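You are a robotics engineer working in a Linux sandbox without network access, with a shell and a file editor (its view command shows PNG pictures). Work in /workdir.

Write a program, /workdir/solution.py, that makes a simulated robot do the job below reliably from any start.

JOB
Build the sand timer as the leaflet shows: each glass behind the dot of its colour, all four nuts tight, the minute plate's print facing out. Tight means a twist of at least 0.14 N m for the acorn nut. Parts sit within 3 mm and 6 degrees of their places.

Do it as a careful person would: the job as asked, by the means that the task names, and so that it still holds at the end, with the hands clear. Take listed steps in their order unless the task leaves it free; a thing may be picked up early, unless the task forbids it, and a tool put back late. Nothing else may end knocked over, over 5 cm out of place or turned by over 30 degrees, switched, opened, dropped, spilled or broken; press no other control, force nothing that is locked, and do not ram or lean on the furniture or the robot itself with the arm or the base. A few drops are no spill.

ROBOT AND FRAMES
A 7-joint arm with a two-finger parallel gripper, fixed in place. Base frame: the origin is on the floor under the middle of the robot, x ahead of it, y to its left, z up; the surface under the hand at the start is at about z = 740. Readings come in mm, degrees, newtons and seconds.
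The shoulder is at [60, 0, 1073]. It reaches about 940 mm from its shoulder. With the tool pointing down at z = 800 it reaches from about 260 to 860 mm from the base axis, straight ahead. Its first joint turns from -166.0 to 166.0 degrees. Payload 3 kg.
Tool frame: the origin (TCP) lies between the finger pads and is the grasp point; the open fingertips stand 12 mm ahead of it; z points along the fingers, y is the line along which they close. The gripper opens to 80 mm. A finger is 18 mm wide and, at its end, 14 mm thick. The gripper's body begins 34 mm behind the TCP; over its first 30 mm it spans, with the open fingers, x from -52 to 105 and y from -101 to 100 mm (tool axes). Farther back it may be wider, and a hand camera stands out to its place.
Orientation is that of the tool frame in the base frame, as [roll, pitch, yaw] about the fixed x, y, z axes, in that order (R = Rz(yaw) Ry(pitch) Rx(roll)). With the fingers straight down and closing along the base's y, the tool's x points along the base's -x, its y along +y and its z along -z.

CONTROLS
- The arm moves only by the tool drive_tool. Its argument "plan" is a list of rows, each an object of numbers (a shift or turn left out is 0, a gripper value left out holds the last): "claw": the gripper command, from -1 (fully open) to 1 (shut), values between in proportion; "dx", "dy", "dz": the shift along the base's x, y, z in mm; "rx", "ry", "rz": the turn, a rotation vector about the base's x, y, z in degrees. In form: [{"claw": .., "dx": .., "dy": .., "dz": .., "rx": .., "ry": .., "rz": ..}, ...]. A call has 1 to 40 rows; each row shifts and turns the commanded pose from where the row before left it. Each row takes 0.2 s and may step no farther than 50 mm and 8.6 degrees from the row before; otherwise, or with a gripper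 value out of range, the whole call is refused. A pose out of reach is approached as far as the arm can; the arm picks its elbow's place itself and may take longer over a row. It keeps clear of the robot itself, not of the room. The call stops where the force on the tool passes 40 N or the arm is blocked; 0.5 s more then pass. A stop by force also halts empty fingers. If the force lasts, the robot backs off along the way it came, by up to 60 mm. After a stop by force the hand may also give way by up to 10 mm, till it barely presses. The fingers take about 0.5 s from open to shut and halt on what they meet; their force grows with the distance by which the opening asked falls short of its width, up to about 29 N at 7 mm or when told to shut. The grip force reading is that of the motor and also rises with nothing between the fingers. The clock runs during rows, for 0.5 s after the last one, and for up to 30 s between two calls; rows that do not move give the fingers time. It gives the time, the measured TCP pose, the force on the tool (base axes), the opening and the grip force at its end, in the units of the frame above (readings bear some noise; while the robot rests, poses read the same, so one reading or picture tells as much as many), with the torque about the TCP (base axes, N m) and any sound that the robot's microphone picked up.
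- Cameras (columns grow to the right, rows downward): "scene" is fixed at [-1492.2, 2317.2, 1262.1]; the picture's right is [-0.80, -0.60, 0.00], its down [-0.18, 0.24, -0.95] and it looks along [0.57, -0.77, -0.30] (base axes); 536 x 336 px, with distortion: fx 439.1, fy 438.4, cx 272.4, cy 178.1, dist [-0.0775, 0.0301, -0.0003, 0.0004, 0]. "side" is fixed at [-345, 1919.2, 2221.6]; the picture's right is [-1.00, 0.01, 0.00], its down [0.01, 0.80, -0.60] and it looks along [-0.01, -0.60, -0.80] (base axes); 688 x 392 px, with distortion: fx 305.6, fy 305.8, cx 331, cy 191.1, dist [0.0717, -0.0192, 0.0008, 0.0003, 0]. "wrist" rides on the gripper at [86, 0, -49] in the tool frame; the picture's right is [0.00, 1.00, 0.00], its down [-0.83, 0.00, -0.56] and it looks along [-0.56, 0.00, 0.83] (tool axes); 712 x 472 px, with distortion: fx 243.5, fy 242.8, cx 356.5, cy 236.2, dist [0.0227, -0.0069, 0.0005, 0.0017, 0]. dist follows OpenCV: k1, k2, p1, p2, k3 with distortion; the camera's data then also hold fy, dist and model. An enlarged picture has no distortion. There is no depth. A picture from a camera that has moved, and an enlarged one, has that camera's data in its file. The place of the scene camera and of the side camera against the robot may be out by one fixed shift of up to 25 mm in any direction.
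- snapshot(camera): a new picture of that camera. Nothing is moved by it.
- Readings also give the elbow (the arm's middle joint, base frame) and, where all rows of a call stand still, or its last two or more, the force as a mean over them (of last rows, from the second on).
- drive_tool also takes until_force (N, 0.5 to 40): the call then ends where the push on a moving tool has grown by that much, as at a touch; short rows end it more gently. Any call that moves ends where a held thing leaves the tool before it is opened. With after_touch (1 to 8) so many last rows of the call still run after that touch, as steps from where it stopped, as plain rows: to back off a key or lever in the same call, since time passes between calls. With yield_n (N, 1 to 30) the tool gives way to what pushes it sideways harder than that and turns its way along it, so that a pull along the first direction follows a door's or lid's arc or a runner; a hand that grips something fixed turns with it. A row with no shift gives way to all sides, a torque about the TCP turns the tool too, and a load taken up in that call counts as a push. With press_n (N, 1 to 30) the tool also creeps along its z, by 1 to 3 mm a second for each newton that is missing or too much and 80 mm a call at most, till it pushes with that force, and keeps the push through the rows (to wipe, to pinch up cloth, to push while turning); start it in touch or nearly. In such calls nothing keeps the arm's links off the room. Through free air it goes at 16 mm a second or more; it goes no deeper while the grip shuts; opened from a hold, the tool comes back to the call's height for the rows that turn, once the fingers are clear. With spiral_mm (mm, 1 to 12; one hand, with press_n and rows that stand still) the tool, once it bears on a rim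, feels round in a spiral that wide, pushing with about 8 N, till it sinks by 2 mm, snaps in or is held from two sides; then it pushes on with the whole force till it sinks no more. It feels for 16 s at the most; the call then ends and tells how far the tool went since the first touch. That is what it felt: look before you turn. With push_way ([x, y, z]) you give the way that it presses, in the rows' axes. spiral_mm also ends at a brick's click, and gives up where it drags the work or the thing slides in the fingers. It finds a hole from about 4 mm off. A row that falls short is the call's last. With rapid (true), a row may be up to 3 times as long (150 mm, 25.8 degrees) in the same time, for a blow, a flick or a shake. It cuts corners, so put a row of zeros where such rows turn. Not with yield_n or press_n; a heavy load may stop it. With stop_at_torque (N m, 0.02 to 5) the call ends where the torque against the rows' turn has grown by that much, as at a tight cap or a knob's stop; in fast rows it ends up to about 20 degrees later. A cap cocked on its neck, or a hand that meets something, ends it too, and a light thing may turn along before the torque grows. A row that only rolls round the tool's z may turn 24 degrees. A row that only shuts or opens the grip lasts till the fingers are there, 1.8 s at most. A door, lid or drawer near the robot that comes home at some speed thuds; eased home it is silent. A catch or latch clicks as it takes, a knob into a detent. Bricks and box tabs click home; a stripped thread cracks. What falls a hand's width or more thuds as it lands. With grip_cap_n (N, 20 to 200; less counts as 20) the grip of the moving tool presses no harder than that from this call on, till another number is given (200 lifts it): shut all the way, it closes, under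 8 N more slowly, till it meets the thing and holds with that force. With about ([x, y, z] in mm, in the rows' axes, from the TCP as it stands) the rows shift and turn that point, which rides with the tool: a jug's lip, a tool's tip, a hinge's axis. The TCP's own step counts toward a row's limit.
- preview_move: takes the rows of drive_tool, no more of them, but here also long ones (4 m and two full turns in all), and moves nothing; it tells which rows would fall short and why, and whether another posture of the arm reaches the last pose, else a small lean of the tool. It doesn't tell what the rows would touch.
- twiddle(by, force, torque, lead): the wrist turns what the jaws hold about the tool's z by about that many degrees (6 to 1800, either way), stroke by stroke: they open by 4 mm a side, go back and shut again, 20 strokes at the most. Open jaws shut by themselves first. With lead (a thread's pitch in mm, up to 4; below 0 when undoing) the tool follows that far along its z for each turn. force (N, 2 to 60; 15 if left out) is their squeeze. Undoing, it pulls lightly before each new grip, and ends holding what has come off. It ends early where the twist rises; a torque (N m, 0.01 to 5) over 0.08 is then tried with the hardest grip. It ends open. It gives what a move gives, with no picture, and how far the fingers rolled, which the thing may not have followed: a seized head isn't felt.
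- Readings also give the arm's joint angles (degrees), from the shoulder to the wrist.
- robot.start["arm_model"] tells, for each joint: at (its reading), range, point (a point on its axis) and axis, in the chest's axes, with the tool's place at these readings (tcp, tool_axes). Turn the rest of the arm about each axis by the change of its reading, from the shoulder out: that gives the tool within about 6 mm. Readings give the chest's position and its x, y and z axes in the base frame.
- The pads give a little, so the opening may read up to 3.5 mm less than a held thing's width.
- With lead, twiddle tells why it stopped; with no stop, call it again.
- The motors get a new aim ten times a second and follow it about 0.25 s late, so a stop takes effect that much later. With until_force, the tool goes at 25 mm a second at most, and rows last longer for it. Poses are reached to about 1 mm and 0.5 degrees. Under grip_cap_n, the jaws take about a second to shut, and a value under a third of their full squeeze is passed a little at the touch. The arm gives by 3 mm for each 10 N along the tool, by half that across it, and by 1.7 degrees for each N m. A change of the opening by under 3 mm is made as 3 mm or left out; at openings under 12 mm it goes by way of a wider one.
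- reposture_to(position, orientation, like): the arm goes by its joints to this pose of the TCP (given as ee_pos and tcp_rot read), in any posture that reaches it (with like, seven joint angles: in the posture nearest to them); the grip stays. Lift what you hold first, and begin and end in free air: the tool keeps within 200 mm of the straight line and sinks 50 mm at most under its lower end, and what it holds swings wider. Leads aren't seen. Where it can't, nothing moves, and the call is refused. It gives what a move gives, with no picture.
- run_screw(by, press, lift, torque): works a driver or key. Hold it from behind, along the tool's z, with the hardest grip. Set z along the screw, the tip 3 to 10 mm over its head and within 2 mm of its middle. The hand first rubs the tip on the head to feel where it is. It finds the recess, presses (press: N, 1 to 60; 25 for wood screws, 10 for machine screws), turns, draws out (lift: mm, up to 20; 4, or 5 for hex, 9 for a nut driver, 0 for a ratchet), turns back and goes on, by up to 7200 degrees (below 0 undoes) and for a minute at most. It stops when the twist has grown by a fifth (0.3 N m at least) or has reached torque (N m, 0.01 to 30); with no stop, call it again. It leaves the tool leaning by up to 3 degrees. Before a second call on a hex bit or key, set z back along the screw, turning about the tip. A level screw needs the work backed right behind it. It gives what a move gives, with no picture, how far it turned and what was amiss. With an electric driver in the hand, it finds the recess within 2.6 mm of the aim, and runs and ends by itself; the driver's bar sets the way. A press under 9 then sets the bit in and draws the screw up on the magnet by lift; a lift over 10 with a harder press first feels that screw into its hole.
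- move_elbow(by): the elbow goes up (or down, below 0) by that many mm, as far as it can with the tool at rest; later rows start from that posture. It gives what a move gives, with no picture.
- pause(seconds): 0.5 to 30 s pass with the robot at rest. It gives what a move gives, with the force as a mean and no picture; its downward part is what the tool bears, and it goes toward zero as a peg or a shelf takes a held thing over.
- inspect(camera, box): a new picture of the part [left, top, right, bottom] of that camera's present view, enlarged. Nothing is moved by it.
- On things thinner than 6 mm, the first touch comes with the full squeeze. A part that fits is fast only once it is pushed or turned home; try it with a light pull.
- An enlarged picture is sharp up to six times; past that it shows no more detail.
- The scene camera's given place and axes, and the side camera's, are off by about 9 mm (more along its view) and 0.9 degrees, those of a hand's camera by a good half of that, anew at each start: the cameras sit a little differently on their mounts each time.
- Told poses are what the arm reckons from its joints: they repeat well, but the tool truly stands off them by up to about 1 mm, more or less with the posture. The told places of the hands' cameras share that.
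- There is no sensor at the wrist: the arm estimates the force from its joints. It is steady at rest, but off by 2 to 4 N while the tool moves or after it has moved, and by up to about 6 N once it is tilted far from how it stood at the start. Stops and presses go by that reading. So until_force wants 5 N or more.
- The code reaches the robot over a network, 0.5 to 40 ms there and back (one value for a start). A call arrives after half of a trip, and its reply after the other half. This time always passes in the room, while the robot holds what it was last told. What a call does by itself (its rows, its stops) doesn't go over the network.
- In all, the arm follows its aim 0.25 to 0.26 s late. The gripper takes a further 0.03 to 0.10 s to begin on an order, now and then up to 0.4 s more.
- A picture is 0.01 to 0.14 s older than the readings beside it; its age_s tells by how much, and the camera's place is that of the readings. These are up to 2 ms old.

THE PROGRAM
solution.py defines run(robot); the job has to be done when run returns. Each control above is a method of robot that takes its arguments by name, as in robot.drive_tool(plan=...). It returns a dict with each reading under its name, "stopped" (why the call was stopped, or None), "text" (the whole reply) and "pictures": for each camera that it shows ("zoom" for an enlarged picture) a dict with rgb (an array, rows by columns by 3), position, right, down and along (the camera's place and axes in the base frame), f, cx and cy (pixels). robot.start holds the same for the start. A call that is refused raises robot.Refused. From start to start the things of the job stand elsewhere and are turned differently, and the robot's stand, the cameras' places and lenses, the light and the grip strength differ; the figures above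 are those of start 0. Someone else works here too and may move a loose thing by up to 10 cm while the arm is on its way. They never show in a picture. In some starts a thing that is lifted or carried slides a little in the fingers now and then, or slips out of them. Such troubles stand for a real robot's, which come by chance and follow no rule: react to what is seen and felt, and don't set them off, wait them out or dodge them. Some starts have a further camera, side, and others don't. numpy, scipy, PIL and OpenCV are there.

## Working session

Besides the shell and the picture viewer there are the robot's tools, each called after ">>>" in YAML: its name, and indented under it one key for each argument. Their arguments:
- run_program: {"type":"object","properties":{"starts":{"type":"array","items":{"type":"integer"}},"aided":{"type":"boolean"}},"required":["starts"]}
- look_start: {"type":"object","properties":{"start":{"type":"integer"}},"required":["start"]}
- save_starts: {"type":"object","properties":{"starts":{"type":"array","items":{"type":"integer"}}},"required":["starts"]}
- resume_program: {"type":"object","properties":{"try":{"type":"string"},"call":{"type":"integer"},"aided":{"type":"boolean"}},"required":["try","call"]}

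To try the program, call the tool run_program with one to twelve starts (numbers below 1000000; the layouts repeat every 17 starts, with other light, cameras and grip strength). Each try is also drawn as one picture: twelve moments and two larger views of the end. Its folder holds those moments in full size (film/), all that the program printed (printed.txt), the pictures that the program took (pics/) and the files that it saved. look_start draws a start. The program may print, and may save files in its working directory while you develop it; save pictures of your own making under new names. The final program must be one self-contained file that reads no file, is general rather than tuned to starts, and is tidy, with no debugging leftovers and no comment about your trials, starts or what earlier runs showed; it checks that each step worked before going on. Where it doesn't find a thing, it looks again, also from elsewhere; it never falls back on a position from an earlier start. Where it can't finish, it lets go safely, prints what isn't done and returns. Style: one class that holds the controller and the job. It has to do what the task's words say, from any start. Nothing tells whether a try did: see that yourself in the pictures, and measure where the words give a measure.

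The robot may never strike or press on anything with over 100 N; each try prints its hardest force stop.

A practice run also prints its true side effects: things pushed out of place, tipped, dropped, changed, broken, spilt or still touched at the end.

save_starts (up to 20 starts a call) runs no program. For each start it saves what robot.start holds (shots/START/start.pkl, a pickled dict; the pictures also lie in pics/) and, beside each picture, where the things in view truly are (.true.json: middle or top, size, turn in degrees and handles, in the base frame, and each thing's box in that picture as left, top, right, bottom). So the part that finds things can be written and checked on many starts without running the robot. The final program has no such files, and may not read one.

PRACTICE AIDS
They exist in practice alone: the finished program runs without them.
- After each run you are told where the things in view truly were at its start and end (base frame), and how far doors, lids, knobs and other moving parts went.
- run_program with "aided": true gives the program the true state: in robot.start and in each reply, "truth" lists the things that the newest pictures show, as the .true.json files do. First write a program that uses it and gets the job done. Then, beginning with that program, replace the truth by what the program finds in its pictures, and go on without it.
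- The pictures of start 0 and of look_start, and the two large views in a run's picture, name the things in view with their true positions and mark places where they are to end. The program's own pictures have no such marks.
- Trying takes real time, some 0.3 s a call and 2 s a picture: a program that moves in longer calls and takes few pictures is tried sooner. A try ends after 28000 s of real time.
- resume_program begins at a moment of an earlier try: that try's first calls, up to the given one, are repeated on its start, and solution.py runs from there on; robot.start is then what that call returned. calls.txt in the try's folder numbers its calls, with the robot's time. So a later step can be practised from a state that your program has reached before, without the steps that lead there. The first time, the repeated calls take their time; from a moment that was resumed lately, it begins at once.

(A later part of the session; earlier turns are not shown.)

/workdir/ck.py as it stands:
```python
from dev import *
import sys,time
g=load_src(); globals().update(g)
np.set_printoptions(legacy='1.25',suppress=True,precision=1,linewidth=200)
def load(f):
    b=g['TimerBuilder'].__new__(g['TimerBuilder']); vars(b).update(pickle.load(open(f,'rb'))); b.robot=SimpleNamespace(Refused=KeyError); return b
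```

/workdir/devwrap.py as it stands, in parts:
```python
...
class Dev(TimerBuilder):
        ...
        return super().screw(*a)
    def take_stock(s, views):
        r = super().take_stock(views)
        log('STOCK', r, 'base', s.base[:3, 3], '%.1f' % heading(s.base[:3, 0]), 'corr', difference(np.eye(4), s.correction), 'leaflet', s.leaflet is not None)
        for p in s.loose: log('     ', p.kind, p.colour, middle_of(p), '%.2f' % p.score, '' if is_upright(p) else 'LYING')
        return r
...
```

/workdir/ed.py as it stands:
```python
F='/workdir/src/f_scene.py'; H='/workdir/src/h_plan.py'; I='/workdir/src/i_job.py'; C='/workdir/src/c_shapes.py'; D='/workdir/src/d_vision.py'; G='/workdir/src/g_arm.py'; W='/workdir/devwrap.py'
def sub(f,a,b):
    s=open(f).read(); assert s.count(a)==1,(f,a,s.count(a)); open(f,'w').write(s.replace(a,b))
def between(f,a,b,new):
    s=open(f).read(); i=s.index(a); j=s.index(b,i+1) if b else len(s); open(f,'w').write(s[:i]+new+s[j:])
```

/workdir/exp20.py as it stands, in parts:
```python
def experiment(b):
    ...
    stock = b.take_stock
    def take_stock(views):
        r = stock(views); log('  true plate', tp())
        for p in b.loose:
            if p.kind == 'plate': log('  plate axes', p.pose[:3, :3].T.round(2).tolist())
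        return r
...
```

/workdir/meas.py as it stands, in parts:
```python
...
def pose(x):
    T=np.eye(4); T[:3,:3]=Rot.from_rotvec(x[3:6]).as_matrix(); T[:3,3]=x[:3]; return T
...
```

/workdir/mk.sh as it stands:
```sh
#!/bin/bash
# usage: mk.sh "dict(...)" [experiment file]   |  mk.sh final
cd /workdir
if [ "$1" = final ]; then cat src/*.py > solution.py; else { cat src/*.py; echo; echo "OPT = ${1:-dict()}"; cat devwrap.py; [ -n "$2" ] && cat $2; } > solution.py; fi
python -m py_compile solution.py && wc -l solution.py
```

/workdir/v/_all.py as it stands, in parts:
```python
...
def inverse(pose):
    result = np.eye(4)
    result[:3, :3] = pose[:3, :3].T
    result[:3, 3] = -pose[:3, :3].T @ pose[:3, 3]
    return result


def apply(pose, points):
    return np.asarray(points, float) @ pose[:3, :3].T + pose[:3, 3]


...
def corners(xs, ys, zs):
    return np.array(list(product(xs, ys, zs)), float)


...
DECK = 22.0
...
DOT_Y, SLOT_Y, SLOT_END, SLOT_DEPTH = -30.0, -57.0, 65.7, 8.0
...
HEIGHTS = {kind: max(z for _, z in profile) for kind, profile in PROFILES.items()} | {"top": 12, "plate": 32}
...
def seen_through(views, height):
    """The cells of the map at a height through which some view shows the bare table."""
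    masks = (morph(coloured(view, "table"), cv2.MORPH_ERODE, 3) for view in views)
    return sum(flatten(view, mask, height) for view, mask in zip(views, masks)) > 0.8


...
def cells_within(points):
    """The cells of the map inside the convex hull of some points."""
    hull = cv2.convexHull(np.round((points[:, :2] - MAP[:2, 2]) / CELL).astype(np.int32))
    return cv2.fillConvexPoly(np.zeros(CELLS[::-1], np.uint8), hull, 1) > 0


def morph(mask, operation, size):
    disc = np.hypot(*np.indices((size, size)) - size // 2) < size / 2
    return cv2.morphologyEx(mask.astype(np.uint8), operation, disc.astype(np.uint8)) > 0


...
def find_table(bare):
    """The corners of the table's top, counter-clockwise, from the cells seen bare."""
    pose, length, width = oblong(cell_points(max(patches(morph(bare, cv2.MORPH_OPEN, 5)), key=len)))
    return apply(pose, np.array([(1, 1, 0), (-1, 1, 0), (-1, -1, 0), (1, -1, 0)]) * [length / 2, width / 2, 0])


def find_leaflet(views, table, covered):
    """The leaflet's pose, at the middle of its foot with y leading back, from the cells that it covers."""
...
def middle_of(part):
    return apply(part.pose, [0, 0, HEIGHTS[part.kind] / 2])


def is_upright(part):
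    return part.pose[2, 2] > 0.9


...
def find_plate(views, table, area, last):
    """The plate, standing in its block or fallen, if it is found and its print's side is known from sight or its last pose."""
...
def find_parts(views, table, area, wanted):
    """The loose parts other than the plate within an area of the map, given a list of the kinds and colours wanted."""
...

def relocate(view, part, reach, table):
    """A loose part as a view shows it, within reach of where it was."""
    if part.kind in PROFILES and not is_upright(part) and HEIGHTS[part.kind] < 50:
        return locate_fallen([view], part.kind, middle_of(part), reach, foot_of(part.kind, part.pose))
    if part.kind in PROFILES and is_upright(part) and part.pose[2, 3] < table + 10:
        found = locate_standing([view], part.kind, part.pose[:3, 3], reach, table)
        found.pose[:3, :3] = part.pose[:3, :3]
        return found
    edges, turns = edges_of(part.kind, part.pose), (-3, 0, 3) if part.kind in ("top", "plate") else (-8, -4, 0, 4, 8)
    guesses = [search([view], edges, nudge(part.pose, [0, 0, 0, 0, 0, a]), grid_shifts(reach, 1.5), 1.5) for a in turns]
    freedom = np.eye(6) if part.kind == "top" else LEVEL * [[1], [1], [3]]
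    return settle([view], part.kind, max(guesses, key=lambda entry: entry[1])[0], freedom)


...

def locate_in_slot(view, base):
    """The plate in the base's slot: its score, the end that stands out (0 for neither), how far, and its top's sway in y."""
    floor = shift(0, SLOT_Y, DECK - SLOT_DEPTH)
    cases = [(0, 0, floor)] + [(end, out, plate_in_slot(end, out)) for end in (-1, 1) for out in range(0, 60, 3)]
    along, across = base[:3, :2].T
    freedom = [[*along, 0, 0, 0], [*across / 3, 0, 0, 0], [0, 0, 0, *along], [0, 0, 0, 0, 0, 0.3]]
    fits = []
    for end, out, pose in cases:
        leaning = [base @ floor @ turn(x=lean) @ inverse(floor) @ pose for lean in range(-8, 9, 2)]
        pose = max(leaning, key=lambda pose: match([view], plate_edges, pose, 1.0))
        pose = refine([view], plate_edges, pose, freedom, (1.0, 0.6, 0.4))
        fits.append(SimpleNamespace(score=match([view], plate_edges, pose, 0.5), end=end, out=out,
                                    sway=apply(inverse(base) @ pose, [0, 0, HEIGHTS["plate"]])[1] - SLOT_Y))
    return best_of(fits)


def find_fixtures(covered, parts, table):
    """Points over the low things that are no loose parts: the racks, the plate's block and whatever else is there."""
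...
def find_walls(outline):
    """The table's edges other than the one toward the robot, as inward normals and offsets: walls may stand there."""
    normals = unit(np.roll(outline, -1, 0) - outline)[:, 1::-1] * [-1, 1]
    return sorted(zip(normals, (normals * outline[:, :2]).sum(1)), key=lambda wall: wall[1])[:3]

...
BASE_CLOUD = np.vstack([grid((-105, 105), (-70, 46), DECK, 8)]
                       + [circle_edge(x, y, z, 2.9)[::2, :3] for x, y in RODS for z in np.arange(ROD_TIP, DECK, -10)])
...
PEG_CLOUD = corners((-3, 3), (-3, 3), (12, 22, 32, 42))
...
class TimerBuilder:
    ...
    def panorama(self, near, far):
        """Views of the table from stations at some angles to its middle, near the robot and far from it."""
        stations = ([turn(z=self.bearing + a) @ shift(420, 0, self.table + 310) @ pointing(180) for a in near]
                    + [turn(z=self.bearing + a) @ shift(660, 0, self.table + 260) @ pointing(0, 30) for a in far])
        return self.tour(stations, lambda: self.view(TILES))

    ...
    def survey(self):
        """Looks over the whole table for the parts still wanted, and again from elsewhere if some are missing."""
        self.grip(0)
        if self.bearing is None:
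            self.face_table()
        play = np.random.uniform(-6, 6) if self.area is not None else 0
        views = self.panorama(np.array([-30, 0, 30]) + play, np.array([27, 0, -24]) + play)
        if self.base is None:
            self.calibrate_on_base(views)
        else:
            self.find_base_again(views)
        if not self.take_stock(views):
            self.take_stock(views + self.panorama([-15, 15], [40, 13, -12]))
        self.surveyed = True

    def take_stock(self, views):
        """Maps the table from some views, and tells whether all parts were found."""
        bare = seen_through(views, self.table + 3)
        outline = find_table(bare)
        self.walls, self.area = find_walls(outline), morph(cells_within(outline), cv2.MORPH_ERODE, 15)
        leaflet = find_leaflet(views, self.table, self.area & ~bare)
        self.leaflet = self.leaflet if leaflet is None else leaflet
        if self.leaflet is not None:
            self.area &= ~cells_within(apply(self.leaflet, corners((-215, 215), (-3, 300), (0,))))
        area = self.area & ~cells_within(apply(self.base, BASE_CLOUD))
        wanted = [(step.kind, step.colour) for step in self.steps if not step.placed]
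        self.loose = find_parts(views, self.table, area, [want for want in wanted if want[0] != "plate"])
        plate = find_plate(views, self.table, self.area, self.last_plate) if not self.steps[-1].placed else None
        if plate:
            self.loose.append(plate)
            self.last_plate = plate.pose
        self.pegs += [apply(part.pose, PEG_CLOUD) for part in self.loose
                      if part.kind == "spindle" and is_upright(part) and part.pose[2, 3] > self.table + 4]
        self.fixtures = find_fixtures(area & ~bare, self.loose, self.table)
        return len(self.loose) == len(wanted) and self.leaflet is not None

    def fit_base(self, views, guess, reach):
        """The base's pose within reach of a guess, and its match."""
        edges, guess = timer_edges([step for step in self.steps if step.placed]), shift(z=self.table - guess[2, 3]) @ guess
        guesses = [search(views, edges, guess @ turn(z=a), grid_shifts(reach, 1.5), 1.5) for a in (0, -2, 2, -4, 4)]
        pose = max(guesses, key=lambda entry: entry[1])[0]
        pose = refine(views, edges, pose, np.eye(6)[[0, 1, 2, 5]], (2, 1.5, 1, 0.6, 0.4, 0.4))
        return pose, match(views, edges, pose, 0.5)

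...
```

```bash
cd /workdir; cat src/d_vision.py src/e_hand.py src/g_arm.py
```

```text
# ---------------------------------------------------------------- pictures

LEVEL = np.eye(6)[[0, 1, 5]]


def stitch(pictures):
    """Joins enlarged pictures from one camera pose into one, of even exposure: its pixels, focal length and centre."""
    focal = max(picture["f"] for picture in pictures)
    spans = [(np.array([(0, 0), p["rgb"].shape[1::-1]]) - [p["cx"], p["cy"]]) * focal / p["f"] for p in pictures]
    low, high = np.min(spans, axis=(0, 1)), np.max(spans, axis=(0, 1))
    size = tuple(np.round(high - low).astype(int))
    whole = np.full(size[::-1] + (3,), np.nan, np.float32)
    for picture, span in zip(pictures, spans):
        warp = np.c_[np.eye(2) * focal / picture["f"], span[0] - low]
        piece = cv2.warpAffine(picture["rgb"].astype(np.float32), warp, size, borderValue=[np.nan] * 3)
        ratios = (whole / (piece + 0.01))[np.isfinite(whole + piece)]
        whole = np.where(np.isnan(whole), piece * (np.median(ratios) if len(ratios) else 1), whole)
    return whole * 255 / max(255, np.nanmax(whole)), focal, -low


def project(view, points):
    """Pixels and depths of points in a view."""
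    local = (np.asarray(points, float) - view.pose[:3, 3]) @ view.pose[:3, :3]
    depth = local[..., 2]
    return local[..., :2] / np.maximum(depth, 1.0)[..., None] * view.focal + view.centre, depth


def cast(view, pixels, height):
    """Where the rays through pixels meet the level plane at a height."""
    flat = (np.asarray(pixels, float) - view.centre) / view.focal
    rays = np.concatenate([flat, np.ones_like(flat[..., :1])], -1) @ view.pose[:3, :3].T
    return view.pose[:3, 3] + rays * ((height - view.pose[2, 3]) / np.minimum(rays[..., 2:], -1e-3))


def in_frame(view, pixels, border=3):
    rows, columns = view.rgb.shape[:2]
    return ((pixels > border) & (pixels < [columns - 1 - border, rows - 1 - border])).all(-1)


def crop(views, point, radius, most=3):
    """The parts of the views that show a place best, at most so many."""
    found = []
    for view in views:
        pixel, depth = project(view, point)
        if depth > 30 and in_frame(view, pixel) and not view.hidden[int(pixel[1]), int(pixel[0])]:
            box = project(view, point + corners(*[(-radius, radius)] * 3))[0]
            (left, top), (right, bottom) = np.maximum(box.min(0), 0).astype(int), box.max(0).astype(int)
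            part = SimpleNamespace(rgb=view.rgb[top:bottom, left:right], hidden=view.hidden[top:bottom, left:right],
                                   centre=view.centre - [left, top], focal=view.focal, pose=view.pose, table=view.table)
            shown = (~part.hidden).sum() / np.prod(np.ptp(box, axis=0))
            found.append((shown * view.focal / np.linalg.norm(point - view.pose[:3, 3]), part))
    return [part for _, part in sorted(found, key=lambda entry: -entry[0])[:most]]


def sample(image, pixels):
    pixels = pixels.astype(np.float32)
    return cv2.remap(image, pixels[..., 0], pixels[..., 1], cv2.INTER_LINEAR, borderMode=cv2.BORDER_REPLICATE)


def find_edges(view):
    """Adds to a view its colour gradients and, for eight directions, the distance to the nearest edge."""
    if hasattr(view, "tensor"):
        return
    smooth = cv2.GaussianBlur(view.rgb.astype(np.float32), (0, 0), 1.1)
    gx, gy = (cv2.Sobel(smooth, cv2.CV_32F, *order, scale=1 / 8) for order in ((1, 0), (0, 1)))
    view.tensor = np.dstack([(gx * gx).sum(2), (gx * gy).sum(2), (gy * gy).sum(2)])
    xx, xy, yy = view.tensor.transpose(2, 0, 1)
    strength = np.sqrt((xx + yy + np.hypot(xx - yy, 2 * xy)) / 2)
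    direction = np.arctan2(2 * xy, xx - yy) / 2
    view.floor = max(1.6, 2.8 * float(np.percentile(strength, 35)))
    dx, dy = ((strength * 50 * f(direction)).astype(np.int16) for f in (np.cos, np.sin))
    edges = cv2.Canny(dx, dy, 50 * view.floor, 90 * view.floor, L2gradient=True) > 0
    view.distance = []
    for index in range(8):
        along = np.abs((direction - index * np.pi / 8 + np.pi / 2) % np.pi - np.pi / 2) < 0.36
        view.distance.append(cv2.distanceTransform((~(edges & along)).astype(np.uint8), cv2.DIST_L2, 3))
    view.distance = np.minimum(view.distance, 255).astype(np.uint8)


def outline(view, edges, pose):
    """A model's edge points that a view can show: their places, pixels and normals in the picture."""
    rows = edges(apply(inverse(pose), view.pose[:3, 3]))
    points = apply(pose, rows[:, :3])
    pixels, depth = project(view, points)
    along = unit(project(view, points + 0.1 * rows[:, 3:] @ pose[:3, :3].T)[0] - pixels)
    keep = (depth > 20) & in_frame(view, pixels)
    keep[keep] = ~view.hidden[tuple(pixels[keep].astype(int).T[::-1])]
    return points[keep], pixels[keep], along[keep, ::-1] * [1, -1]


def edge_distance(view, pixels, normals):
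    find_edges(view)
    index = np.round(np.arctan2(normals[..., 1], normals[..., 0]) / (np.pi / 8)).astype(int) % 8
    column = np.clip(np.round(pixels[..., 0]).astype(int), 0, view.rgb.shape[1] - 1)
    row = np.clip(np.round(pixels[..., 1]).astype(int), 0, view.rgb.shape[0] - 1)
    return view.distance[index, row, column].astype(np.float32)


def match_shifts(views, edges, pose, shifts, slack):
    """For each shift of a pose, the share of the model's edges within slack mm of an edge in the pictures."""
    total, count = np.zeros(len(shifts)), 0
    for view in views:
        points, _, normals = outline(view, edges, pose)
        if len(points):
            every = 1 + len(points) // 250
            pixels, depth = project(view, points[::every] + shifts[:, None])
            allowed = np.maximum(1.5, slack * view.focal / np.median(depth))
            total += np.exp(-(edge_distance(view, pixels, normals[::every]) / allowed) ** 2).sum(1) * every
            count += pixels.shape[1] * every
    return total / max(count, 30)


def match(views, edges, pose, slack=0.35):
    return match_shifts(views, edges, pose, np.zeros((1, 3)), slack)[0]


def grid_shifts(reach, step, axes=np.eye(3)[:2]):
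    ticks = np.arange(-round(reach / step), round(reach / step) + 1) * step
    return np.array(list(product(ticks, repeat=len(axes)))) @ axes


def snap(view, edges, pose, reach):
    """Pairs model edge points with the picture's edges up to reach mm away: points, pixels, normals."""
    find_edges(view)
    points, pixels, normals = outline(view, edges, pose)
    if len(points) < 3:
        return points[:0], pixels[:0], normals[:0]
    span = max(2.0, reach * view.focal / np.median(project(view, points)[1]))
    offsets = np.arange(-np.ceil(span) - 1, np.ceil(span) + 1.5, 0.5)
    probes = pixels[:, None] + offsets[:, None] * normals[:, None]
    xx, xy, yy = sample(view.tensor, probes).transpose(2, 0, 1)
    nx, ny = normals[:, :1], normals[:, 1:]
    across = np.sqrt(np.maximum(nx * nx * xx + 2 * nx * ny * xy + ny * ny * yy, 0))
    before, here, after = across[:, :-4], across[:, 2:-2], across[:, 4:]
    peak = (here >= before) & (here > after) & (here > view.floor) & (here ** 2 > 0.75 * (xx + yy)[:, 2:-2])
    merit = peak * np.sqrt(here) * np.exp(-(offsets[2:-2] / span) ** 2)
    at = np.arange(len(points)), merit.argmax(1)
    bend = np.minimum(before[at] - 2 * here[at] + after[at], -1e-6)
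    offset = offsets[2:-2][at[1]] + np.clip((before[at] - after[at]) / (2 * bend), -0.6, 0.6)
    found = merit[at] > 0
    return points[found], (pixels + offset[:, None] * normals)[found], normals[found]


def refine(views, edges, pose, freedom, reaches=(1.5, 1.0, 0.6, 0.4, 0.4)):
    """Fits a pose to the pictures' edges.

    The rows of freedom are the steps (as for nudge) that the pose may take, each as long as it is likely.
    """
    freedom = np.asarray(freedom, float)
    total = np.zeros(len(freedom))
    for reach in reaches:
        slopes, errors = [np.zeros((0, len(freedom)))], [np.zeros(0)]
        for view in views:
            points, targets, normals = snap(view, edges, pose, reach)
            pixels, depth = project(view, points)
            moves = freedom[:, None, :3] + np.cross(np.radians(freedom[:, None, 3:]), points - pose[:3, 3])
            scale = depth / view.focal
            slopes.append((((project(view, points + 1e-3 * moves)[0] - pixels) * 1e3 * normals).sum(-1) * scale).T)
            errors.append(((targets - pixels) * normals).sum(-1) * scale)
        slopes, errors = np.concatenate(slopes), np.concatenate(errors)
        step = np.zeros(len(freedom))
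        for width in (reach, reach / 2, reach / 3):
            weights = 4 / (1 + ((errors - slopes @ step) / width) ** 2) ** 2
            step = np.linalg.solve(slopes.T * weights @ slopes + np.eye(len(freedom)), slopes.T * weights @ errors - total)
        total += step
        pose = nudge(pose, step @ freedom)
    return pose



# ---------------------------------------------------------------- the hand

BODY = [corners((-20, 20), (-103, 103), (-35, -85)),
        corners((-32, 32), (-103, 103), (-83, -115)),
        corners((-52, 0), (-18.5, 18.5), (-45, -115)),
        np.array([(x, y, z) for x, z in ((30, -86), (96, -46), (113, -68), (113, -115), (30, -115)) for y in (-13, 13)]),
        corners((-70, 110), (-45, 45), (-112, -215))]
FINGER = [corners((-9.2, 9.2), (0, 14.2), (12.2, -5.5)),
          np.r_[corners((-10, 10), (6, 16), (-5,)), corners((-11, 11), (6, 27), (-28, -40))],
          corners((-11, 11), (0, 27), (-28, -40))]


def fingers(gap):
    return [(solid + [0, gap / 2, 0]) * [1, side, 1] for solid in FINGER for side in (-1, 1)]


def hide(view, solids):
    """Marks as hidden what lies behind some convex solids."""
    mask = view.hidden.astype(np.uint8)
    for solid in solids:
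        pixels = np.clip(project(view, solid)[0], -9000, 9000)
        cv2.fillConvexPoly(mask, cv2.convexHull(pixels.astype(np.int32)), 1)
    view.hidden = mask > 0


def hide_hand(view, tool, gap, margin):
    solids = fingers(gap) + [corners((-21, 21), (-103, 103), (-36, -42))]
    hide(view, [apply(tool, solid + margin * np.sign(solid - solid.mean(0))) for solid in solids])

# ---------------------------------------------------------------- the arm

DOWN = np.diag([-1.0, 1.0, -1.0, 1.0])


def read_arm(start):
    """The arm's kinematic model, moved into the base frame."""
    model = start["arm_model"]
    chest = shift(*start["chest position"])
    chest[:3, :3] = np.transpose(start["chest axes"])
    axes = unit(np.array(model["axis"]) @ chest[:3, :3].T)
    tool = shift(*model["tcp"])
    tool[:3, :3] = Rotation.from_matrix(np.transpose(model["tool_axes"])).as_matrix()
    return SimpleNamespace(at=np.array(model["at"]), limits=np.array(model["range"]).T, axes=axes,
                           crosses=np.array([np.cross(np.eye(3), axis) for axis in axes]),
                           points=apply(chest, model["point"]), tool=chest @ tool)


def forward(arm, joints):
    """For rows of joint angles: the tool's poses, and each joint's axis and a point on it."""
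    angles = np.radians(joints - arm.at)[..., None, None]
    turns = np.eye(3) + np.sin(angles) * arm.crosses + (1 - np.cos(angles)) * (arm.crosses @ arm.crosses)
    links = np.tile(np.eye(4), joints.shape + (1, 1))
    links[..., :3, :3] = turns
    links[..., :3, 3] = arm.points - (turns @ arm.points[..., None])[..., 0]
    for i in range(1, 7):
        links[:, i] = links[:, i - 1] @ links[:, i]
    axes = (links[..., :3, :3] @ arm.axes[..., None])[..., 0]
    points = (links[..., :3, :3] @ arm.points[..., None])[..., 0] + links[..., :3, 3]
    return links[:, 6] @ arm.tool, axes, points


def solve_arm(arm, poses, joints, rounds, upright=0.0):
    """Joint angles that reach the poses, found from a guess, and whether each does so within the joints' ranges.

    With upright above zero the elbow is drawn to stand over the line from the shoulder to the wrist.
    """
    joints = np.array(joints, float)
    for _ in range(rounds):
        tool, axes, points = forward(arm, joints)
        rotation = Rotation.from_matrix(poses[:, :3, :3] @ tool[:, :3, :3].transpose(0, 2, 1)).as_rotvec()
        error = np.c_[(poses[:, :3, 3] - tool[:, :3, 3]) / 400, rotation]
        slopes = np.concatenate([np.cross(axes, tool[:, None, :3, 3] - points) / 400, axes], 2)
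        damping = (1e-4 + 0.05 * (error ** 2).sum(1))[:, None, None] * np.eye(6)
        solver = slopes @ np.linalg.inv(slopes.transpose(0, 2, 1) @ slopes + damping)
        pull = -upright * np.radians(joints) * [0, 0, 1, 0, 0.1, 0, 0]
        error -= (pull[:, None] @ slopes)[:, 0]
        joints += np.clip(np.degrees(pull + (solver @ error[..., None])[..., 0]), -25, 25)
        joints[:, 3] = np.maximum(joints[:, 3], 31)
    tool = forward(arm, joints)[0]
    reached = (np.abs(tool - poses)[:, :3].reshape(-1, 12) < np.tile([0.01, 0.01, 0.01, 1.0], 3)).all(1)
    return joints, reached & ((joints > arm.limits[0] + 2) & (joints < arm.limits[1] - 2)).all(1)


def postures(arm, poses):
    """The usual posture, elbow up, for each of some tool poses, and whether it is in reach."""
    poses = np.asarray(poses)
    joints = np.tile([0.0, 25, 0, 105, 0, 50, 0], (len(poses), 1))
    joints[:, 0] = heading((poses[:, :3, 3] - 200 * poses[:, :3, 2] - arm.points[0]).T)
    tool = forward(arm, joints)[0]
    relative = tool[:, :3, :3].transpose(0, 2, 1) @ poses[:, :3, :3]
    joints[:, 6] = np.degrees(np.arctan2(relative[:, 1, 0] - relative[:, 0, 1], relative[:, 0, 0] + relative[:, 1, 1]))
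    joints = solve_arm(arm, poses, joints, 16, upright=0.5)[0]
    middle = arm.limits[:, 6].mean()
    joints[:, 6] = (joints[:, 6] - middle + 180) % 360 - 180 + middle
    return solve_arm(arm, poses, joints, 6)
```

```bash
cd /workdir; cat src/h_plan.py; grep -n -A14 "DROP at" runs/034_start157/log.txt | cut -c1-200; grep -n -A14 "DROP at" runs/034_start162/log.txt | cut -c1-200
```

```text
# ---------------------------------------------------------------- planning

WIDTHS = {"seat": 30, "glass": 20, "cap": 27, "spindle": 18, "top": 50, "nut": 22, "plate": 3}
# How high over its foot the fingertips take a standing part, and how far from its foot they take a lying one.
TIPS = {"seat": 11, "glass": 82, "cap": 7, "spindle": 82, "top": 1.5, "nut": 2, "plate": 20}
GRIP_POINTS = {"seat": 12, "glass": 88, "cap": 9, "spindle": 89, "nut": 9.5}
PAD = 3.3
CARRY_HEIGHT, GATE_HEIGHT, GATE_RADII = 50, 300.0, (400.0, 560.0)
YAWS = range(0, 360, 10)


def grid(xs, ys, z, spacing=6):
    return corners(*(np.linspace(*ends, 2 + int(np.ptp(ends) / spacing)) for ends in (xs, ys)), (z,))


def cloud(kind):
    """Points that cover a part's surface."""
    if kind == "plate":
        return np.vstack([grid((-65, 65), (-1.5, 1.5), z) for z in (0, 16, 32)])
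    if kind == "top":
        return np.vstack([grid(*np.c_[solid.min(0), solid.max(0)][:2], 12) for solid in SOLIDS[kind]])
    levels = np.linspace(HEIGHTS[kind], 0, 2 + int(HEIGHTS[kind] / 8))
    return np.vstack([circle_edge(0, 0, level, max(2, *(r for r, z in PROFILES[kind] if z >= level - 2)), 6)[:, :3]
                      for level in levels])


CLOUDS = {kind: cloud(kind) for kind in WIDTHS}
BASE_CLOUD = np.vstack([grid((-105, 105), (-70, 46), DECK, 8)]
                       + [circle_edge(x, y, z, 2.9)[::2, :3] for x, y in RODS for z in np.arange(ROD_TIP, DECK, -10)])
LEAFLET_CLOUD = apply(turn(x=90 - LEAFLET_LEAN), grid((-LEAFLET_WIDTH / 2, LEAFLET_WIDTH / 2), (0, LEAFLET_LENGTH + 6), 2, 12))
PEG_CLOUD = corners((-3, 3), (-3, 3), (12, 22, 32, 42))


def pointing(yaw, tilt=0.0):
    """The tool's turn with the camera's side toward a heading; a tilt above zero leans the hand away from that side."""
    return turn(z=yaw + 180) @ DOWN @ turn(y=tilt)


def pinch(tips, yaw, tilt):
    """The tool's pose with the pads' middle over the origin and the fingertips at a height."""
    reach = 8.9 * np.cos(np.radians(tilt)) + 9.2 * abs(np.sin(np.radians(tilt)))
    return shift(z=tips + reach) @ pointing(yaw, tilt) @ shift(z=-PAD)


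def opening(kind):
    return WIDTHS[kind] + (20 if kind in ("top", "plate") else 14)


def grasps(part):
    """Groups of tool poses that take a part, the plainest first; within a group it sits alike in the fingers."""
    kind, pose, tips = part.kind, part.pose, TIPS[part.kind]
    if kind == "plate":
        return [[pose @ turn(z=end) @ shift(z=5) @ turn(x=side * roll) @ shift(x=-59) @ pinch(tips - 5, 0, tilt)]
                for roll in (0, 5, 9, 13) for tilt in (25, 15, 35) for end in (0, 180) for side in (-1, 1)[:2 if roll else 1]]
    if kind == "top":
        return [[pose @ turn(z=end) @ shift(x=x) @ pinch(tips, 0, tilt) for end in (0, 180)]
                for x in (0, -15, 15, -28, 28) for tilt in (0, 15, -15, 30)]
    if is_upright(part):
        high = 16 if kind == "cap" else max(tips, 8)
        stances = [(tips, tilt) for tilt in (0, -10, 10, 20, -20, 30, 40, 50)] + [(high, 55)]
        return [[pose @ pinch(tips, yaw, tilt) for yaw in range(0, 360, 10 if tilt < 30 else 5)] for tips, tilt in stances]
    if pose[2, 2] < -0.9:
        head = pose @ shift(z=HEIGHTS[kind]) @ turn(x=180)
        return [[head @ pinch(max(1.5, HEIGHTS[kind] - 19), yaw, tilt) for yaw in YAWS] for tilt in (50, 0, 25)]
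    point, floor = apply(pose, [0, 0, GRIP_POINTS[kind]]), foot_of(kind, pose)
    below, tips = shift(*point[:2], floor) @ turn(z=heading(pose[:3, 2])), max(1.3, point[2] - floor - 11)
    return [[below @ pinch(tips, yaw, tilt)] for yaw, tilt in ((180, 50), (0, -25), (180, 0), (0, 0), (180, 25))]


def snatches(part):
    """Tool poses, each a group of its own, that take a fallen part by its middle at any angle, just to move it."""
    tall, middle, floor = HEIGHTS[part.kind] > 50, middle_of(part), foot_of(part.kind, part.pose)
    below, tips = shift(*middle[:2], floor) @ turn(z=heading(part.pose[:3, 2])), max(1.3, middle[2] - floor - 11)
    skews = (0, 22, -22, 45, -45) if tall else (90, -90, 68, -68, 45, -45, 22, -22)
    return [[below @ pinch(tips, side + skew, tilt)] for skew in skews for side in (0, 180)
            for tilt in ((0, 25, -25) if tall else (0, 25, -25, 50))]


def edge_pinches(plate):
    """Tool poses, each a group of its own, that take the plate across its width if it lies about flat."""
    flat = plate.pose @ shift(z=16) @ turn(x=np.copysign(90, -plate.pose[2, 1])) @ shift(z=-1.5)
    return [[flat @ shift(x=x) @ pinch(2, yaw, tilt)] for tilt in (0, 20, -20) for x in (0, -20, 20, -40, 40)
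            for yaw in (0, 180) if flat[2, 2] > 0.9]


def sidestep(kind, pose, hold):
    """The shift by which the open hand gets clear to rise: none, unless a finger is under the plate."""
    return 20 * pose[:3, 2] * (kind == "plate" and pose[2, 2] < 0.8 and not by_edges(kind, hold))


def width_of(kind, hold):
    return HEIGHTS[kind] if by_edges(kind, hold) else WIDTHS[kind]


def hold_of(part, tool):
    """A part's pose in the tool's frame once the pads have centred it and, as far as they can, squared it."""
    local = inverse(tool) @ part.pose
    if HEIGHTS[part.kind] < 50 and abs(local[1, 2]) > 0.3:
        return shift(y=-apply(local, [0, 0, HEIGHTS[part.kind] / 2])[1]) @ local
    along = ([0, 0, PAD] - local[:3, 3]) @ local[:3, 2]
    x, _, z = apply(local, [0, 0, along])
    reverse = part.kind == "plate" and local[1, 1] < 0
    return shift(x, 0, z) @ turn(y=heading(local[[2, 0], 2])) @ turn(z=180 * reverse) @ shift(z=-along)


def held_end(hold):
    """The end by which the plate is held: 1 or -1 along its x."""
    return np.sign(inverse(hold)[0, 3])


def wall_room(scene, points):
    """How far points lie inside the walls."""
    return np.min([points[..., :2] @ normal - offset for normal, offset in scene.walls], axis=0)


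def room(scene, poses, solids):
    """For each tool pose, how far some convex solids that ride with the tool keep from the scene's points and walls."""
    vertices = np.vstack(solids)
    span = np.linalg.norm(vertices, axis=1).max() + 30
    near = scene.points[((scene.points > poses[:, :3, 3].min(0) - span) & (scene.points < poses[:, :3, 3].max(0) + span)).all(1)]
    planes = [np.unique(ConvexHull(solid).equations.round(3), axis=0) for solid in solids]
    result = []
    for pose in poses:
        local = (near - pose[:3, 3]) @ pose[:3, :3]
        local = local[((local > vertices.min(0) - 30) & (local < vertices.max(0) + 30)).all(1)]
        gaps = [(local @ faces[:, :3].T + faces[:, 3]).max(1).min(initial=30) for faces in planes]
        result.append(min(*gaps, wall_room(scene, apply(pose, vertices)).min()))
    return np.array(result)


def lowest(scene, poses, solids):
    """For each tool pose, how far some solids that ride with the tool keep above the table."""
    return (poses[:, 2, :3] @ np.vstack(solids).T).min(1) + poses[:, 2, 3] - scene.table


def comfort(arm, scene, poses, gap):
    """How roomy and easy each tool pose is; minus infinity where it is blocked or out of reach."""
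    poses = np.asarray(poses)
    joints, reached = postures(arm, poses)
    reached &= (np.abs(joints - arm.limits[:, None]) > 3.5 + scene.spare).all((0, 2)) & (lowest(scene, poses, fingers(gap)) > 0)
    merits = np.full(len(poses), -np.inf)
    if reached.any():
        poses, joints = poses[reached], joints[reached]
        elbow, wrist = forward(arm, joints)[2][:, [3, 5]].transpose(1, 0, 2)
        links = [np.minimum(np.minimum(wall_room(scene, middle), middle[:, 2] - scene.table), scene.tree.query(middle)[0]) - 65
                 for middle in (wrist, wrist + 100 * unit(elbow - wrist))]
        body = np.min([room(scene, poses, BODY), lowest(scene, poses, BODY), *links], axis=0)
        tips = room(scene, poses, fingers(gap))
        strain = 0.3 * np.maximum(0, 55 - joints[:, 3]) + 0.01 * np.abs(joints[:, 6] - arm.limits[:, 6].mean())
        merit = 5 * np.log(np.clip(body, 1, 20) * np.clip(tips, 1, 10) / 200) - strain
        merits[reached] = np.where((body > 1 + scene.spare) & (tips > scene.spare), merit, -np.inf)
    return merits


def between(start, goal, spacing):
    step = difference(start, goal)
    return [nudge(start, step * share) for share in np.linspace(0, 1, 2 + int(np.linalg.norm(step[:3]) / spacing))]


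def gate_of(arm, table, pose):
    """The pose, high up and near the robot, from which the arm may swing freely."""
    outward = pose[:2, 3] - arm.points[0, :2]
    place = arm.points[0, :2] + unit(outward) * np.clip(np.linalg.norm(outward), *GATE_RADII)
    hang = -(np.vstack(BODY) @ pose[2, :3]).min()
    return shift(*place - pose[:2, 3], table + GATE_HEIGHT + max(0, hang - 35) - pose[2, 3]) @ pose


def route(arm, scene, poses, gap, load, aside=(0, 0, 0)):
    """The best way from a gate to one of some tool poses, straight down at the end, with a load and room to step aside."""
    poses = np.reshape(poses, (-1, 4, 4))
    merits = comfort(arm, scene, poses, gap) if len(poses) else np.zeros(0)
    for index in np.argsort(-merits)[:min(8, np.isfinite(merits).sum())]:
        pose, gate = poses[index], gate_of(arm, scene.table, poses[index])
        foot = lowest(scene, pose[None], fingers(gap) + [load])[0]
        for lift in dict.fromkeys(max(45, height - foot) for height in (175, 140, 105, 70)):
            lifted = shift(z=lift) @ pose
            up, across = between(pose, lifted, 20), between(lifted, gate, 30)
            merit = comfort(arm, scene, [*up, *shift(*aside) @ up, *across], gap).min()
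            if np.isfinite(merit) and room(scene, np.array(across), [load]).min() > 4.5 + scene.spare:
                return SimpleNamespace(pose=pose, lifted=lifted, gate=gate, merit=merit)
    return None


def low_path(arm, scene, joints, start, goal, gap, load):
    """Tool poses that bring a load straight from one pose to another, as low as it safely can go; None if that is blocked."""
    change = postures(arm, [goal])[0][0] - joints
    shares = np.linspace(0, 1, 2 + int(max(np.linalg.norm((goal - start)[:2, 3]) / 25, np.abs(change).max() / 7)))[:, None]
    poses = forward(arm, joints + shares * change)[0]
    poses[:, :3, 3] = start[:3, 3] + shares * (goal - start)[:3, 3]
    poses[0], poses[-1] = start, goal
    feet, needs = lowest(scene, poses, fingers(gap) + [load]), np.full(len(poses), np.inf)
    unwalled = SimpleNamespace(points=scene.points, walls=[(np.zeros(2), -np.inf)])
    for height in range(CARRY_HEIGHT, 240, 15):
        rest = np.flatnonzero(np.isinf(needs))
        if len(rest):
            raised = np.array([shift(z=height - feet[i]) @ poses[i] for i in rest])
            clear = (room(unwalled, raised, BODY + fingers(gap) + [load]) > 12) & np.isfinite(comfort(arm, scene, raised, gap))
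            needs[rest[clear]] = height
    if np.isinf(needs).any():
        return None
    needs = np.maximum(needs, np.maximum(np.r_[feet[0], needs[:-1]], np.r_[needs[1:], feet[-1]]))
    heights = np.minimum(np.maximum.accumulate(needs), np.maximum.accumulate(needs[::-1])[::-1])
    path = [shift(z=rise) @ pose for rise, pose in zip(heights - feet, poses)]
    passed = np.array([pose for pair in zip(path, path[1:]) for pose in between(*pair, 12)])
    return path + [goal] if np.isfinite(comfort(arm, scene, passed, gap)).all() and room(scene, passed, [load]).min() > 4.5 else None


def load_of(kind, hold):
    """The corners of the box round a held part, in the tool's frame."""
    vertices = np.vstack(SOLIDS[kind])
    return apply(hold, corners(*np.c_[vertices.min(0), vertices.max(0)]))


def route_to(arm, scene, kind, hold, goals):
    """The best way to bring a held part to one of some poses."""
    return route(arm, scene, [goal @ inverse(hold) for goal in goals], width_of(kind, hold) + 10, load_of(kind, hold))


def transfer(arm, scene, part, groups, gap, goals):
    """The best way to one of some grasps of a part from which it can be brought to a pose that goals gives for its hold."""
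    best = None
    for rank, group in enumerate(groups):
        cost, hold = 6 * rank / len(groups), hold_of(part, group[0])
        if best and best.merit > -4 - cost:
            break
        taking = route(arm, scene, group, gap, load_of(part.kind, hold), sidestep(part.kind, part.pose, hold))
        putting = taking and route_to(arm, scene, part.kind, hold, goals(hold))
        if putting:
            taking.part, taking.gap, taking.merit = part, gap, taking.merit + putting.merit - cost
            best = taking if not best or taking.merit > best.merit else best
    return best


def free_spots(arm, scene, radius):
    """Places on the table, within easy reach and clear for some radius, that have the most room round them."""
    places = np.array([arm.points[0] * [1, 1, 0] + apply(turn(z=a), [r, 0, scene.table])
                       for r in range(380, 700, 30) for a in range(-120, 121, 4)])
    places = places[scene.area[tuple(np.round((places[:, :2] - MAP[:2, 2]) / CELL).astype(int).T[::-1])]]
    low, high = (KDTree(scene.points[scene.points[:, 2] > scene.table + z, :2]).query(places[:, :2])[0] for z in (0, 45))
    scores = np.minimum(low, radius + 50) + np.minimum(np.minimum(high, wall_room(scene, places)), 200) / 3
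    found = []
    for index in np.argsort(-scores):
        if len(found) < 5 and low[index] > radius and all(np.linalg.norm(places[index] - other) > 90 for other in found):
            found.append(places[index])
    return found


def standing_rests(arm, scene, kind):
    """Lists of poses in which to leave a part on the table: upright, and then leaning so that it stands up."""
    spots = free_spots(arm, scene, 115 if kind == "top" else 45)
    return [[resting(kind, spot, yaw, side) for spot in spots for yaw in range(0, 360, 30) for side in {-lean, lean}]
            for lean in ((0, 15, 28, 39) if kind in ("seat", "cap", "nut") else (0,))]


def lying_rests(arm, scene, kind):
    """Lists of poses in which to leave a part lying on the table, first those in which it is easy to stand up."""
    spots = free_spots(arm, scene, 45 + HEIGHTS[kind] / 4) if kind != "top" else []
    if not spots:
        return []
    poses = [resting(kind, spot, yaw, lean) for spot in spots for yaw in range(0, 360, 20) for lean in (-90, 90)]
    merits = comfort(arm, scene, [grasps(SimpleNamespace(kind=kind, pose=pose))[0][0] for pose in poses], opening(kind))
    return [[pose for pose, merit in zip(poses, merits) if merit > merits.max() - 3],
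            [resting(kind, spot, yaw, lean) for spot in spots for yaw in range(0, 360, 30) for lean in (-105, 105)]]


def rests_on_top(arm, scene, base, side, grips):
    """Poses across the timer's top, with one side up, in which the plate can well be taken by one of some grips."""
    poses = [base @ shift(x, y, TOP_SEAT + 13.5) @ turn(z=yaw + skew) @ turn(x=90 * side) @ shift(z=-16)
             for x in (-38, -28, 28, 38) for y in (-12, 12) for yaw in (90, 270) for skew in (0, -15, 15, -30, 30)]
    ways = [route(arm, scene, pose @ grips, opening("plate"), FINGER[0], sidestep("plate", pose, DOWN)) for pose in poses]
    merits = np.array([way.merit if way else -np.inf for way in ways])
    return [pose for pose, merit in zip(poses, merits) if merit > merits.max() - 2]


def dragging(arm, scene, plate):
    """The way to the end of a pull that draws the fallen plate into the open, and the press on it with which that begins."""
    foot = foot_of("plate", plate.pose)
    lying = shift(*middle_of(plate)[:2]) @ turn(z=heading(plate.pose[:3, 0]))
    shape = [corners((-62, 62), (-12, 12), (foot + 3, foot + 40))]
    least = min(3, room(scene, lying[None], shape)[0]) - 1
    pulls = [shift(*(lying @ turn(z=a))[:2, 0] * distance) for distance in (50, 80, 120, 160) for a in range(0, 360, 15)]
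    pulls = [pull for pull in pulls if room(scene, np.array(between(lying, pull @ lying, 8)), shape).min() > least]
    merits = [comfort(arm, scene, [pull @ lying @ pinch(scene.table + 2, yaw, 0) for yaw in (0, 180)], 60).max()
              - 0.03 * np.linalg.norm(pull[:3, 3]) for pull in pulls]
    ribs = [apply(plate.pose, [[x, 0, 0], [x, 0, 32]]) for x in (0, -25, 25, -52, 52)]
    groups = [np.array([shift(*rib.mean(0)[:2], rib[:, 2].max()) @ pinch(2, yaw, tilt)
                        for yaw in range(0, 360, 15) for tilt in (0, 20, -20, 40, -35, 55, 65)]) for rib in ribs]
    groups = [presses[np.isfinite(comfort(arm, scene, presses, 0))] for presses in groups]
    for index, presses in product(np.argsort(merits)[::-1][:min(12, np.isfinite(merits).sum())], groups):
        way = route(arm, scene, pulls[index] @ presses, 0, FINGER[0])
        if way:
            way.press = inverse(pulls[index]) @ way.pose
            lane = np.array(between(way.pose, way.press, 12))
            if np.isfinite(comfort(arm, scene, [*lane, *shift(z=8) @ lane], 0)).all():
                return way
    return None


def push_poses(end, x):
    """Tool poses on the base with the outside of a wide open finger in the slot's line at x, facing the middle."""
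    stances = (90, 20), (90, 30), (90, 14), (-90, -20), (-90, -14)
    return np.array([shift(x + end * 54.2, SLOT_Y) @ pinch(37, yaw, tilt) for yaw, tilt in stances])


def come_to_rest(kind, pose):
    """The pose in which a part settles, upright or lying, from where it is let go."""
    spot = [*apply(pose, [0, 0, HEIGHTS[kind] / 2])[:2], foot_of(kind, pose)]
    if kind == "plate":
        return pose
    if pose[2, 2] > 0.7:
        return resting(kind, spot, heading(pose[:3, 0]), 0)
    return resting(kind, spot, heading(pose[:3, 2]), 90)
211: 304  362.4 DROP at [551.5  44.9 887.4] base [608.9  95.7 740.3]
212- 306  364.6 TROUBLE the plate has slipped out of the fingers
213- 306  364.6 -- cpu 1.6
214- 308  367.1   grip 0 -> 0.0 23.8
215- 344  390.6   base score 0.85 d [-0.1 -0.6 -0.2 -0.1] TRUE-est [-0.8 -0.  -0.6] yaw -90.0 tilt 0
216- 344  390.6 STOCK True base [608.8  95.1 740.1] -89.9 corr [  2.1   0.8 -10.3  -0.   -0.3  -0.5] leaflet True
217- 344  390.6       seat wood [598.4 513.6 750. ] 0.94 
218- 344  390.6       seat wood [580.5 274.9 750. ] 0.94 
219- 344  390.6       seat wood [471.2 111.4 750. ] 0.93 
220- 344  390.6       glass blue [725.  270.  793.5] 0.78 
221- 344  390.6       glass yellow [735.4 200.7 793.5] 0.79 
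222- 344  390.6       glass red [830.  436.2 787.5] 0.85 
223- 344  390.6       cap steel [610.8 329.7 753.5] 0.79 
224- 344  390.6       cap steel [402.6 215.5 753.5] 0.78 
225- 344  390.6       cap steel [689.2 461.2 753.5] 0.77 
148: 209  265.6 DROP at [606.  -63.3 850.8] base [667.3 -17.4 740.1]
149- 211  267.8 TROUBLE the plate has slipped out of the fingers
150- 211  267.8 -- cpu 1.6
151- 213  270.4   grip 0 -> 0.0 25.1
152- 249  291.9   base score 0.79 d [-0.7  0.  -0.4  0.1] TRUE-est [ 1.4 -0.6 -0.2] yaw -95.0 tilt 0
153- 249  291.9 STOCK True base [666.6 -17.4 739.7] -94.7 corr [-8.5  1.3  2.9 -0.7  0.3  0.6] leaflet True
154- 249  291.9       seat wood [522.2 -18.  750. ] 0.94 
155- 249  291.9       seat wood [517.3 230.5 750. ] 0.93 
156- 249  291.9       seat wood [602.6 155.  750. ] 0.93 
157- 249  291.9       glass blue [730.3 255.8 793.5] 0.78 
158- 249  291.9       glass yellow [770.3 197.8 793.5] 0.72 
159- 249  291.9       glass red [690.7 313.6 793.5] 0.80 
160- 249  291.9       cap steel [439.  117.8 753.5] 0.77 
161- 249  291.9       cap steel [503.1 129.1 753.5] 0.75 
162- 249  291.9       cap steel [477.5 282.3 753.5] 0.71 
```

```bash
cd /workdir; cp -r src src_v8pre; python - <<'E'
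from ed import *
sub(I,'''            self.take_stock(views + self.panorama([-15, 15], [40, 13, -12]))
''','''            self.take_stock(views + self.panorama([-15, 15], [40, 13, -12]), self.loose)
''')
between(I,'''    def take_stock(self, views):''','''    def fit_base(self''','''    def take_stock(self, views, known=()):
        """Maps the table from some views, with any known parts that they miss, and tells whether all parts were found."""
        bare = seen_through(views, self.table + 3)
        outline = find_table(bare)
        self.walls, self.area = find_walls(outline), morph(cells_within(outline), cv2.MORPH_ERODE, 15)
        leaflet = find_leaflet(views, self.table, self.area & ~bare)
        self.leaflet = self.leaflet if leaflet is None else leaflet
        if self.leaflet is not None:
            self.area &= ~cells_within(apply(self.leaflet, corners((-215, 215), (-3, 300), (0,))))
        area = self.area & ~cells_within(apply(self.base, BASE_CLOUD))
        plate = find_plate(views, self.table, self.area, self.last_plate) if not self.steps[-1].placed else None
        if plate:
            self.last_plate, self.steps[-1].placed = plate.pose, is_in_slot(inverse(self.base) @ plate.pose)
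        wanted = [(step.kind, step.colour) for step in self.steps if not step.placed]
        found = find_parts(views, self.table, area, [want for want in wanted if want[0] != "plate"])
        self.loose = pick_parts([*found, *filter(None, [plate]), *known], wanted)
        self.pegs += [apply(part.pose, PEG_CLOUD) for part in self.loose
                      if part.kind == "spindle" and is_upright(part) and part.pose[2, 3] > self.table + 4]
        self.fixtures = find_fixtures(area & ~bare, self.loose, self.table)
        return len(self.loose) == len(wanted) and self.leaflet is not None

''')
sub(F,'''def relocate(view, part, reach, table):''','''def pick_parts(parts, wanted):
    """Of some parts, the first that make up a list of kinds and colours, with none of them counted twice."""
    kept = []
    for part in parts:
        alike = [other for other in kept if (other.kind, other.colour) == (part.kind, part.colour)]
        if len(alike) < wanted.count((part.kind, part.colour)) \\
                and all(np.linalg.norm(middle_of(part) - middle_of(other)) > 18 for other in alike):
            kept.append(part)
    return kept


def relocate(view, part, reach, table):''')
sub(F,'''def locate_in_slot(view, base):''','''def is_in_slot(pose):
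    """Whether the plate, in a pose on the base, has its print facing out and has at least begun to sink into the slot."""
    x, y, z = apply(pose, [0, 0, HEIGHTS["plate"] / 2])
    return bool(pose.diagonal().min() > 0.95 and abs(x) < 60 and abs(y - SLOT_Y) < 6 and z < DECK + 18)


def locate_in_slot(view, base):''')
sub(W,'''    def take_stock(s, views):
        r = super().take_stock(views)''','''    def take_stock(s, views, *a):
        r = super().take_stock(views, *a)''')
sub('/workdir/exp20.py','''    def take_stock(views):
        r = stock(views);''','''    def take_stock(views, *a):
        r = stock(views, *a);''')
E
./mk.sh "dict(save=True, troubles=5, resume='/workdir/runs/034_start157/ck0306.pkl')" exp20.py; sed -n 300,310p runs/034_start157/calls.txt | cut -c1-150; ls runs/034_start162/ck*; sed -n 207,214p runs/034_start162/calls.txt | cut -c1-150; cat rs.py
```

```text
2308 solution.py
300 357.9 s drive_tool
301 360.8 s drive_tool
302 360.8 s inspect
303 361.1 s inspect
304 362.4 s drive_tool
305 363.9 s pause
306 364.6 s drive_tool
307 366.1 s drive_tool
308 367.1 s drive_tool
309 369.5 s reposture_to
310 370.4 s drive_tool
runs/034_start162/ck0000.pkl
runs/034_start162/ck0062.pkl
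runs/034_start162/ck0071.pkl
runs/034_start162/ck0087.pkl
runs/034_start162/ck0097.pkl
runs/034_start162/ck0113.pkl
runs/034_start162/ck0123.pkl
runs/034_start162/ck0139.pkl
runs/034_start162/ck0149.pkl
runs/034_start162/ck0165.pkl
runs/034_start162/ck0179.pkl
runs/034_start162/ck0194.pkl
runs/034_start162/ck0204.pkl
runs/034_start162/ck0211.pkl
runs/034_start162/ck0249.pkl
runs/034_start162/ck0252.pkl
runs/034_start162/ck0290.pkl
runs/034_start162/ck0293.pkl
runs/034_start162/ck0331.pkl
207 263.8 s inspect
208 264.0 s inspect
209 265.6 s drive_tool
210 267.1 s pause
211 267.8 s drive_tool
212 269.5 s drive_tool
213 270.4 s drive_tool
214 272.7 s reposture_to
from ck import *
import glob,json,os,re
import functools
@functools.cache
def numbering(run):
    calls=[int(l.split()[0]) for l in open(run+'/calls.txt') if l.strip().endswith('inspect')]
    return dict(zip(calls,sorted(int(f.split('/')[-1].split('_')[0]) for f in glob.glob(run+'/pics/*zoom.json'))))
def pic(run,n):
    n=numbering(run)[n]
    p=json.load(open(f'{run}/pics/{n:03d}_zoom.json')); p['rgb']=cv2.imread(f'{run}/pics/{n:03d}_zoom.png')[...,::-1]; return p
def stocks(run):
    """call numbers at which a stock was taken, with the first calls of its tiled views"""
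    calls=[l.split()[-1] for l in open(run+'/calls.txt') if l[0].isdigit()]
    s=''.join('i' if c=='inspect' else '.' for c in calls)
    tiles=[m.start()+1 for m in re.finditer('iiii',s)]
    out=[]; last=0
    for l in open(run+'/log.txt'):
        if ' STOCK ' in l:
            n=int(l.split()[0]); out.append((n,[t for t in tiles if start<t<=n])) 
        elif ' grip 0 ' in l: start=int(l.split()[0])
    return out
def state(run,n):
    cks=sorted(glob.glob(run+'/ck*.pkl')); after=[c for c in cks if int(c[-8:-4])>=n]; before=[c for c in cks if int(c[-8:-4])<n]
    return load(before[-1]),load(after[0] if after else before[-1])
def views_of(run,firsts,b):
    out=[]
    for n in firsts:
        ps=[pic(run,n+i) for i in range(4)]; rgb,f,c=stitch(ps); T=camera_pose(ps[0])
        v=SimpleNamespace(rgb=np.nan_to_num(rgb).round().astype(np.uint8),hidden=np.isnan(rgb[...,0]),focal=f,centre=c,pose=T@b.correction,table=b.tint)
        hide_hand(v,T@inverse(b.mount),0,1); out.append(v)
    return out
```

>>> resume_program:
  try: "034_start157"
  call: 306
  aided: true

```text
start 157: the program ran to its end; ended at 442 s after 68 calls; force stops 0; side effects: none; picture: runs/035_start157/film.png
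truly, at the start (base frame, mm): timer base middle [596.0, 95.0, 808.0], turned -90.0 degrees; cork seat middle [580.0, 275.0, 750.0], turned -3.0 degrees; blue sand glass middle [725.0, 271.0, 793.0], turned 99.0 degrees; steel cap middle [689.0, 461.0, 753.0], turned -18.0 degrees; cork seat middle [598.0, 514.0, 750.0], turned -179.0 degrees; yellow sand glass middle [735.0, 201.0, 793.0], turned 99.0 degrees; steel cap middle [610.0, 330.0, 753.0], turned -23.0 degrees; cork seat middle [471.0, 112.0, 750.0], turned -6.0 degrees; red sand glass middle [830.0, 437.0, 787.0], turned -12.0 degrees; steel cap middle [402.0, 216.0, 753.0], turned 45.0 degrees; spindle middle [758.0, -162.0, 796.0], turned 80.0 degrees; spindle middle [748.0, -221.0, 796.0], turned 80.0 degrees; spindle middle [738.0, -280.0, 796.0], turned 80.0 degrees; spindle middle [728.0, -339.0, 796.0], turned 80.0 degrees; timer top middle [639.0, -255.0, 764.0], turned 96.0 degrees; minute plate middle [742.0, 38.0, 761.0], turned -67.0 degrees
truly, at the end (base frame, mm): timer base middle [596.0, 95.0, 808.0], turned -90.0 degrees; cork seat middle [580.0, 275.0, 750.0], turned -3.0 degrees; blue sand glass middle [725.0, 271.0, 793.0], turned 99.0 degrees; steel cap middle [689.0, 461.0, 753.0], turned -18.0 degrees; cork seat middle [598.0, 514.0, 750.0], turned -179.0 degrees; yellow sand glass middle [735.0, 201.0, 793.0], turned 99.0 degrees; steel cap middle [610.0, 330.0, 753.0], turned -23.0 degrees; cork seat middle [471.0, 112.0, 750.0], turned -6.0 degrees; red sand glass middle [830.0, 437.0, 787.0], turned -12.0 degrees; steel cap middle [402.0, 216.0, 753.0], turned 45.0 degrees; spindle middle [636.0, 176.0, 810.0], turned 110.0 degrees; spindle middle [636.0, 15.0, 810.0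], turned 51.0 degrees; spindle middle [581.0, 15.0, 810.0], turned 123.0 degrees; spindle middle [580.0, 176.0, 810.0], turned 121.0 degrees; timer top middle [609.0, 96.0, 864.0], turned 90.0 degrees; minute plate middle [551.0, 96.0, 770.0], turned -90.0 degrees
The sand timer is built.
done 19/19 sim 442 real 115 cpu 13
```

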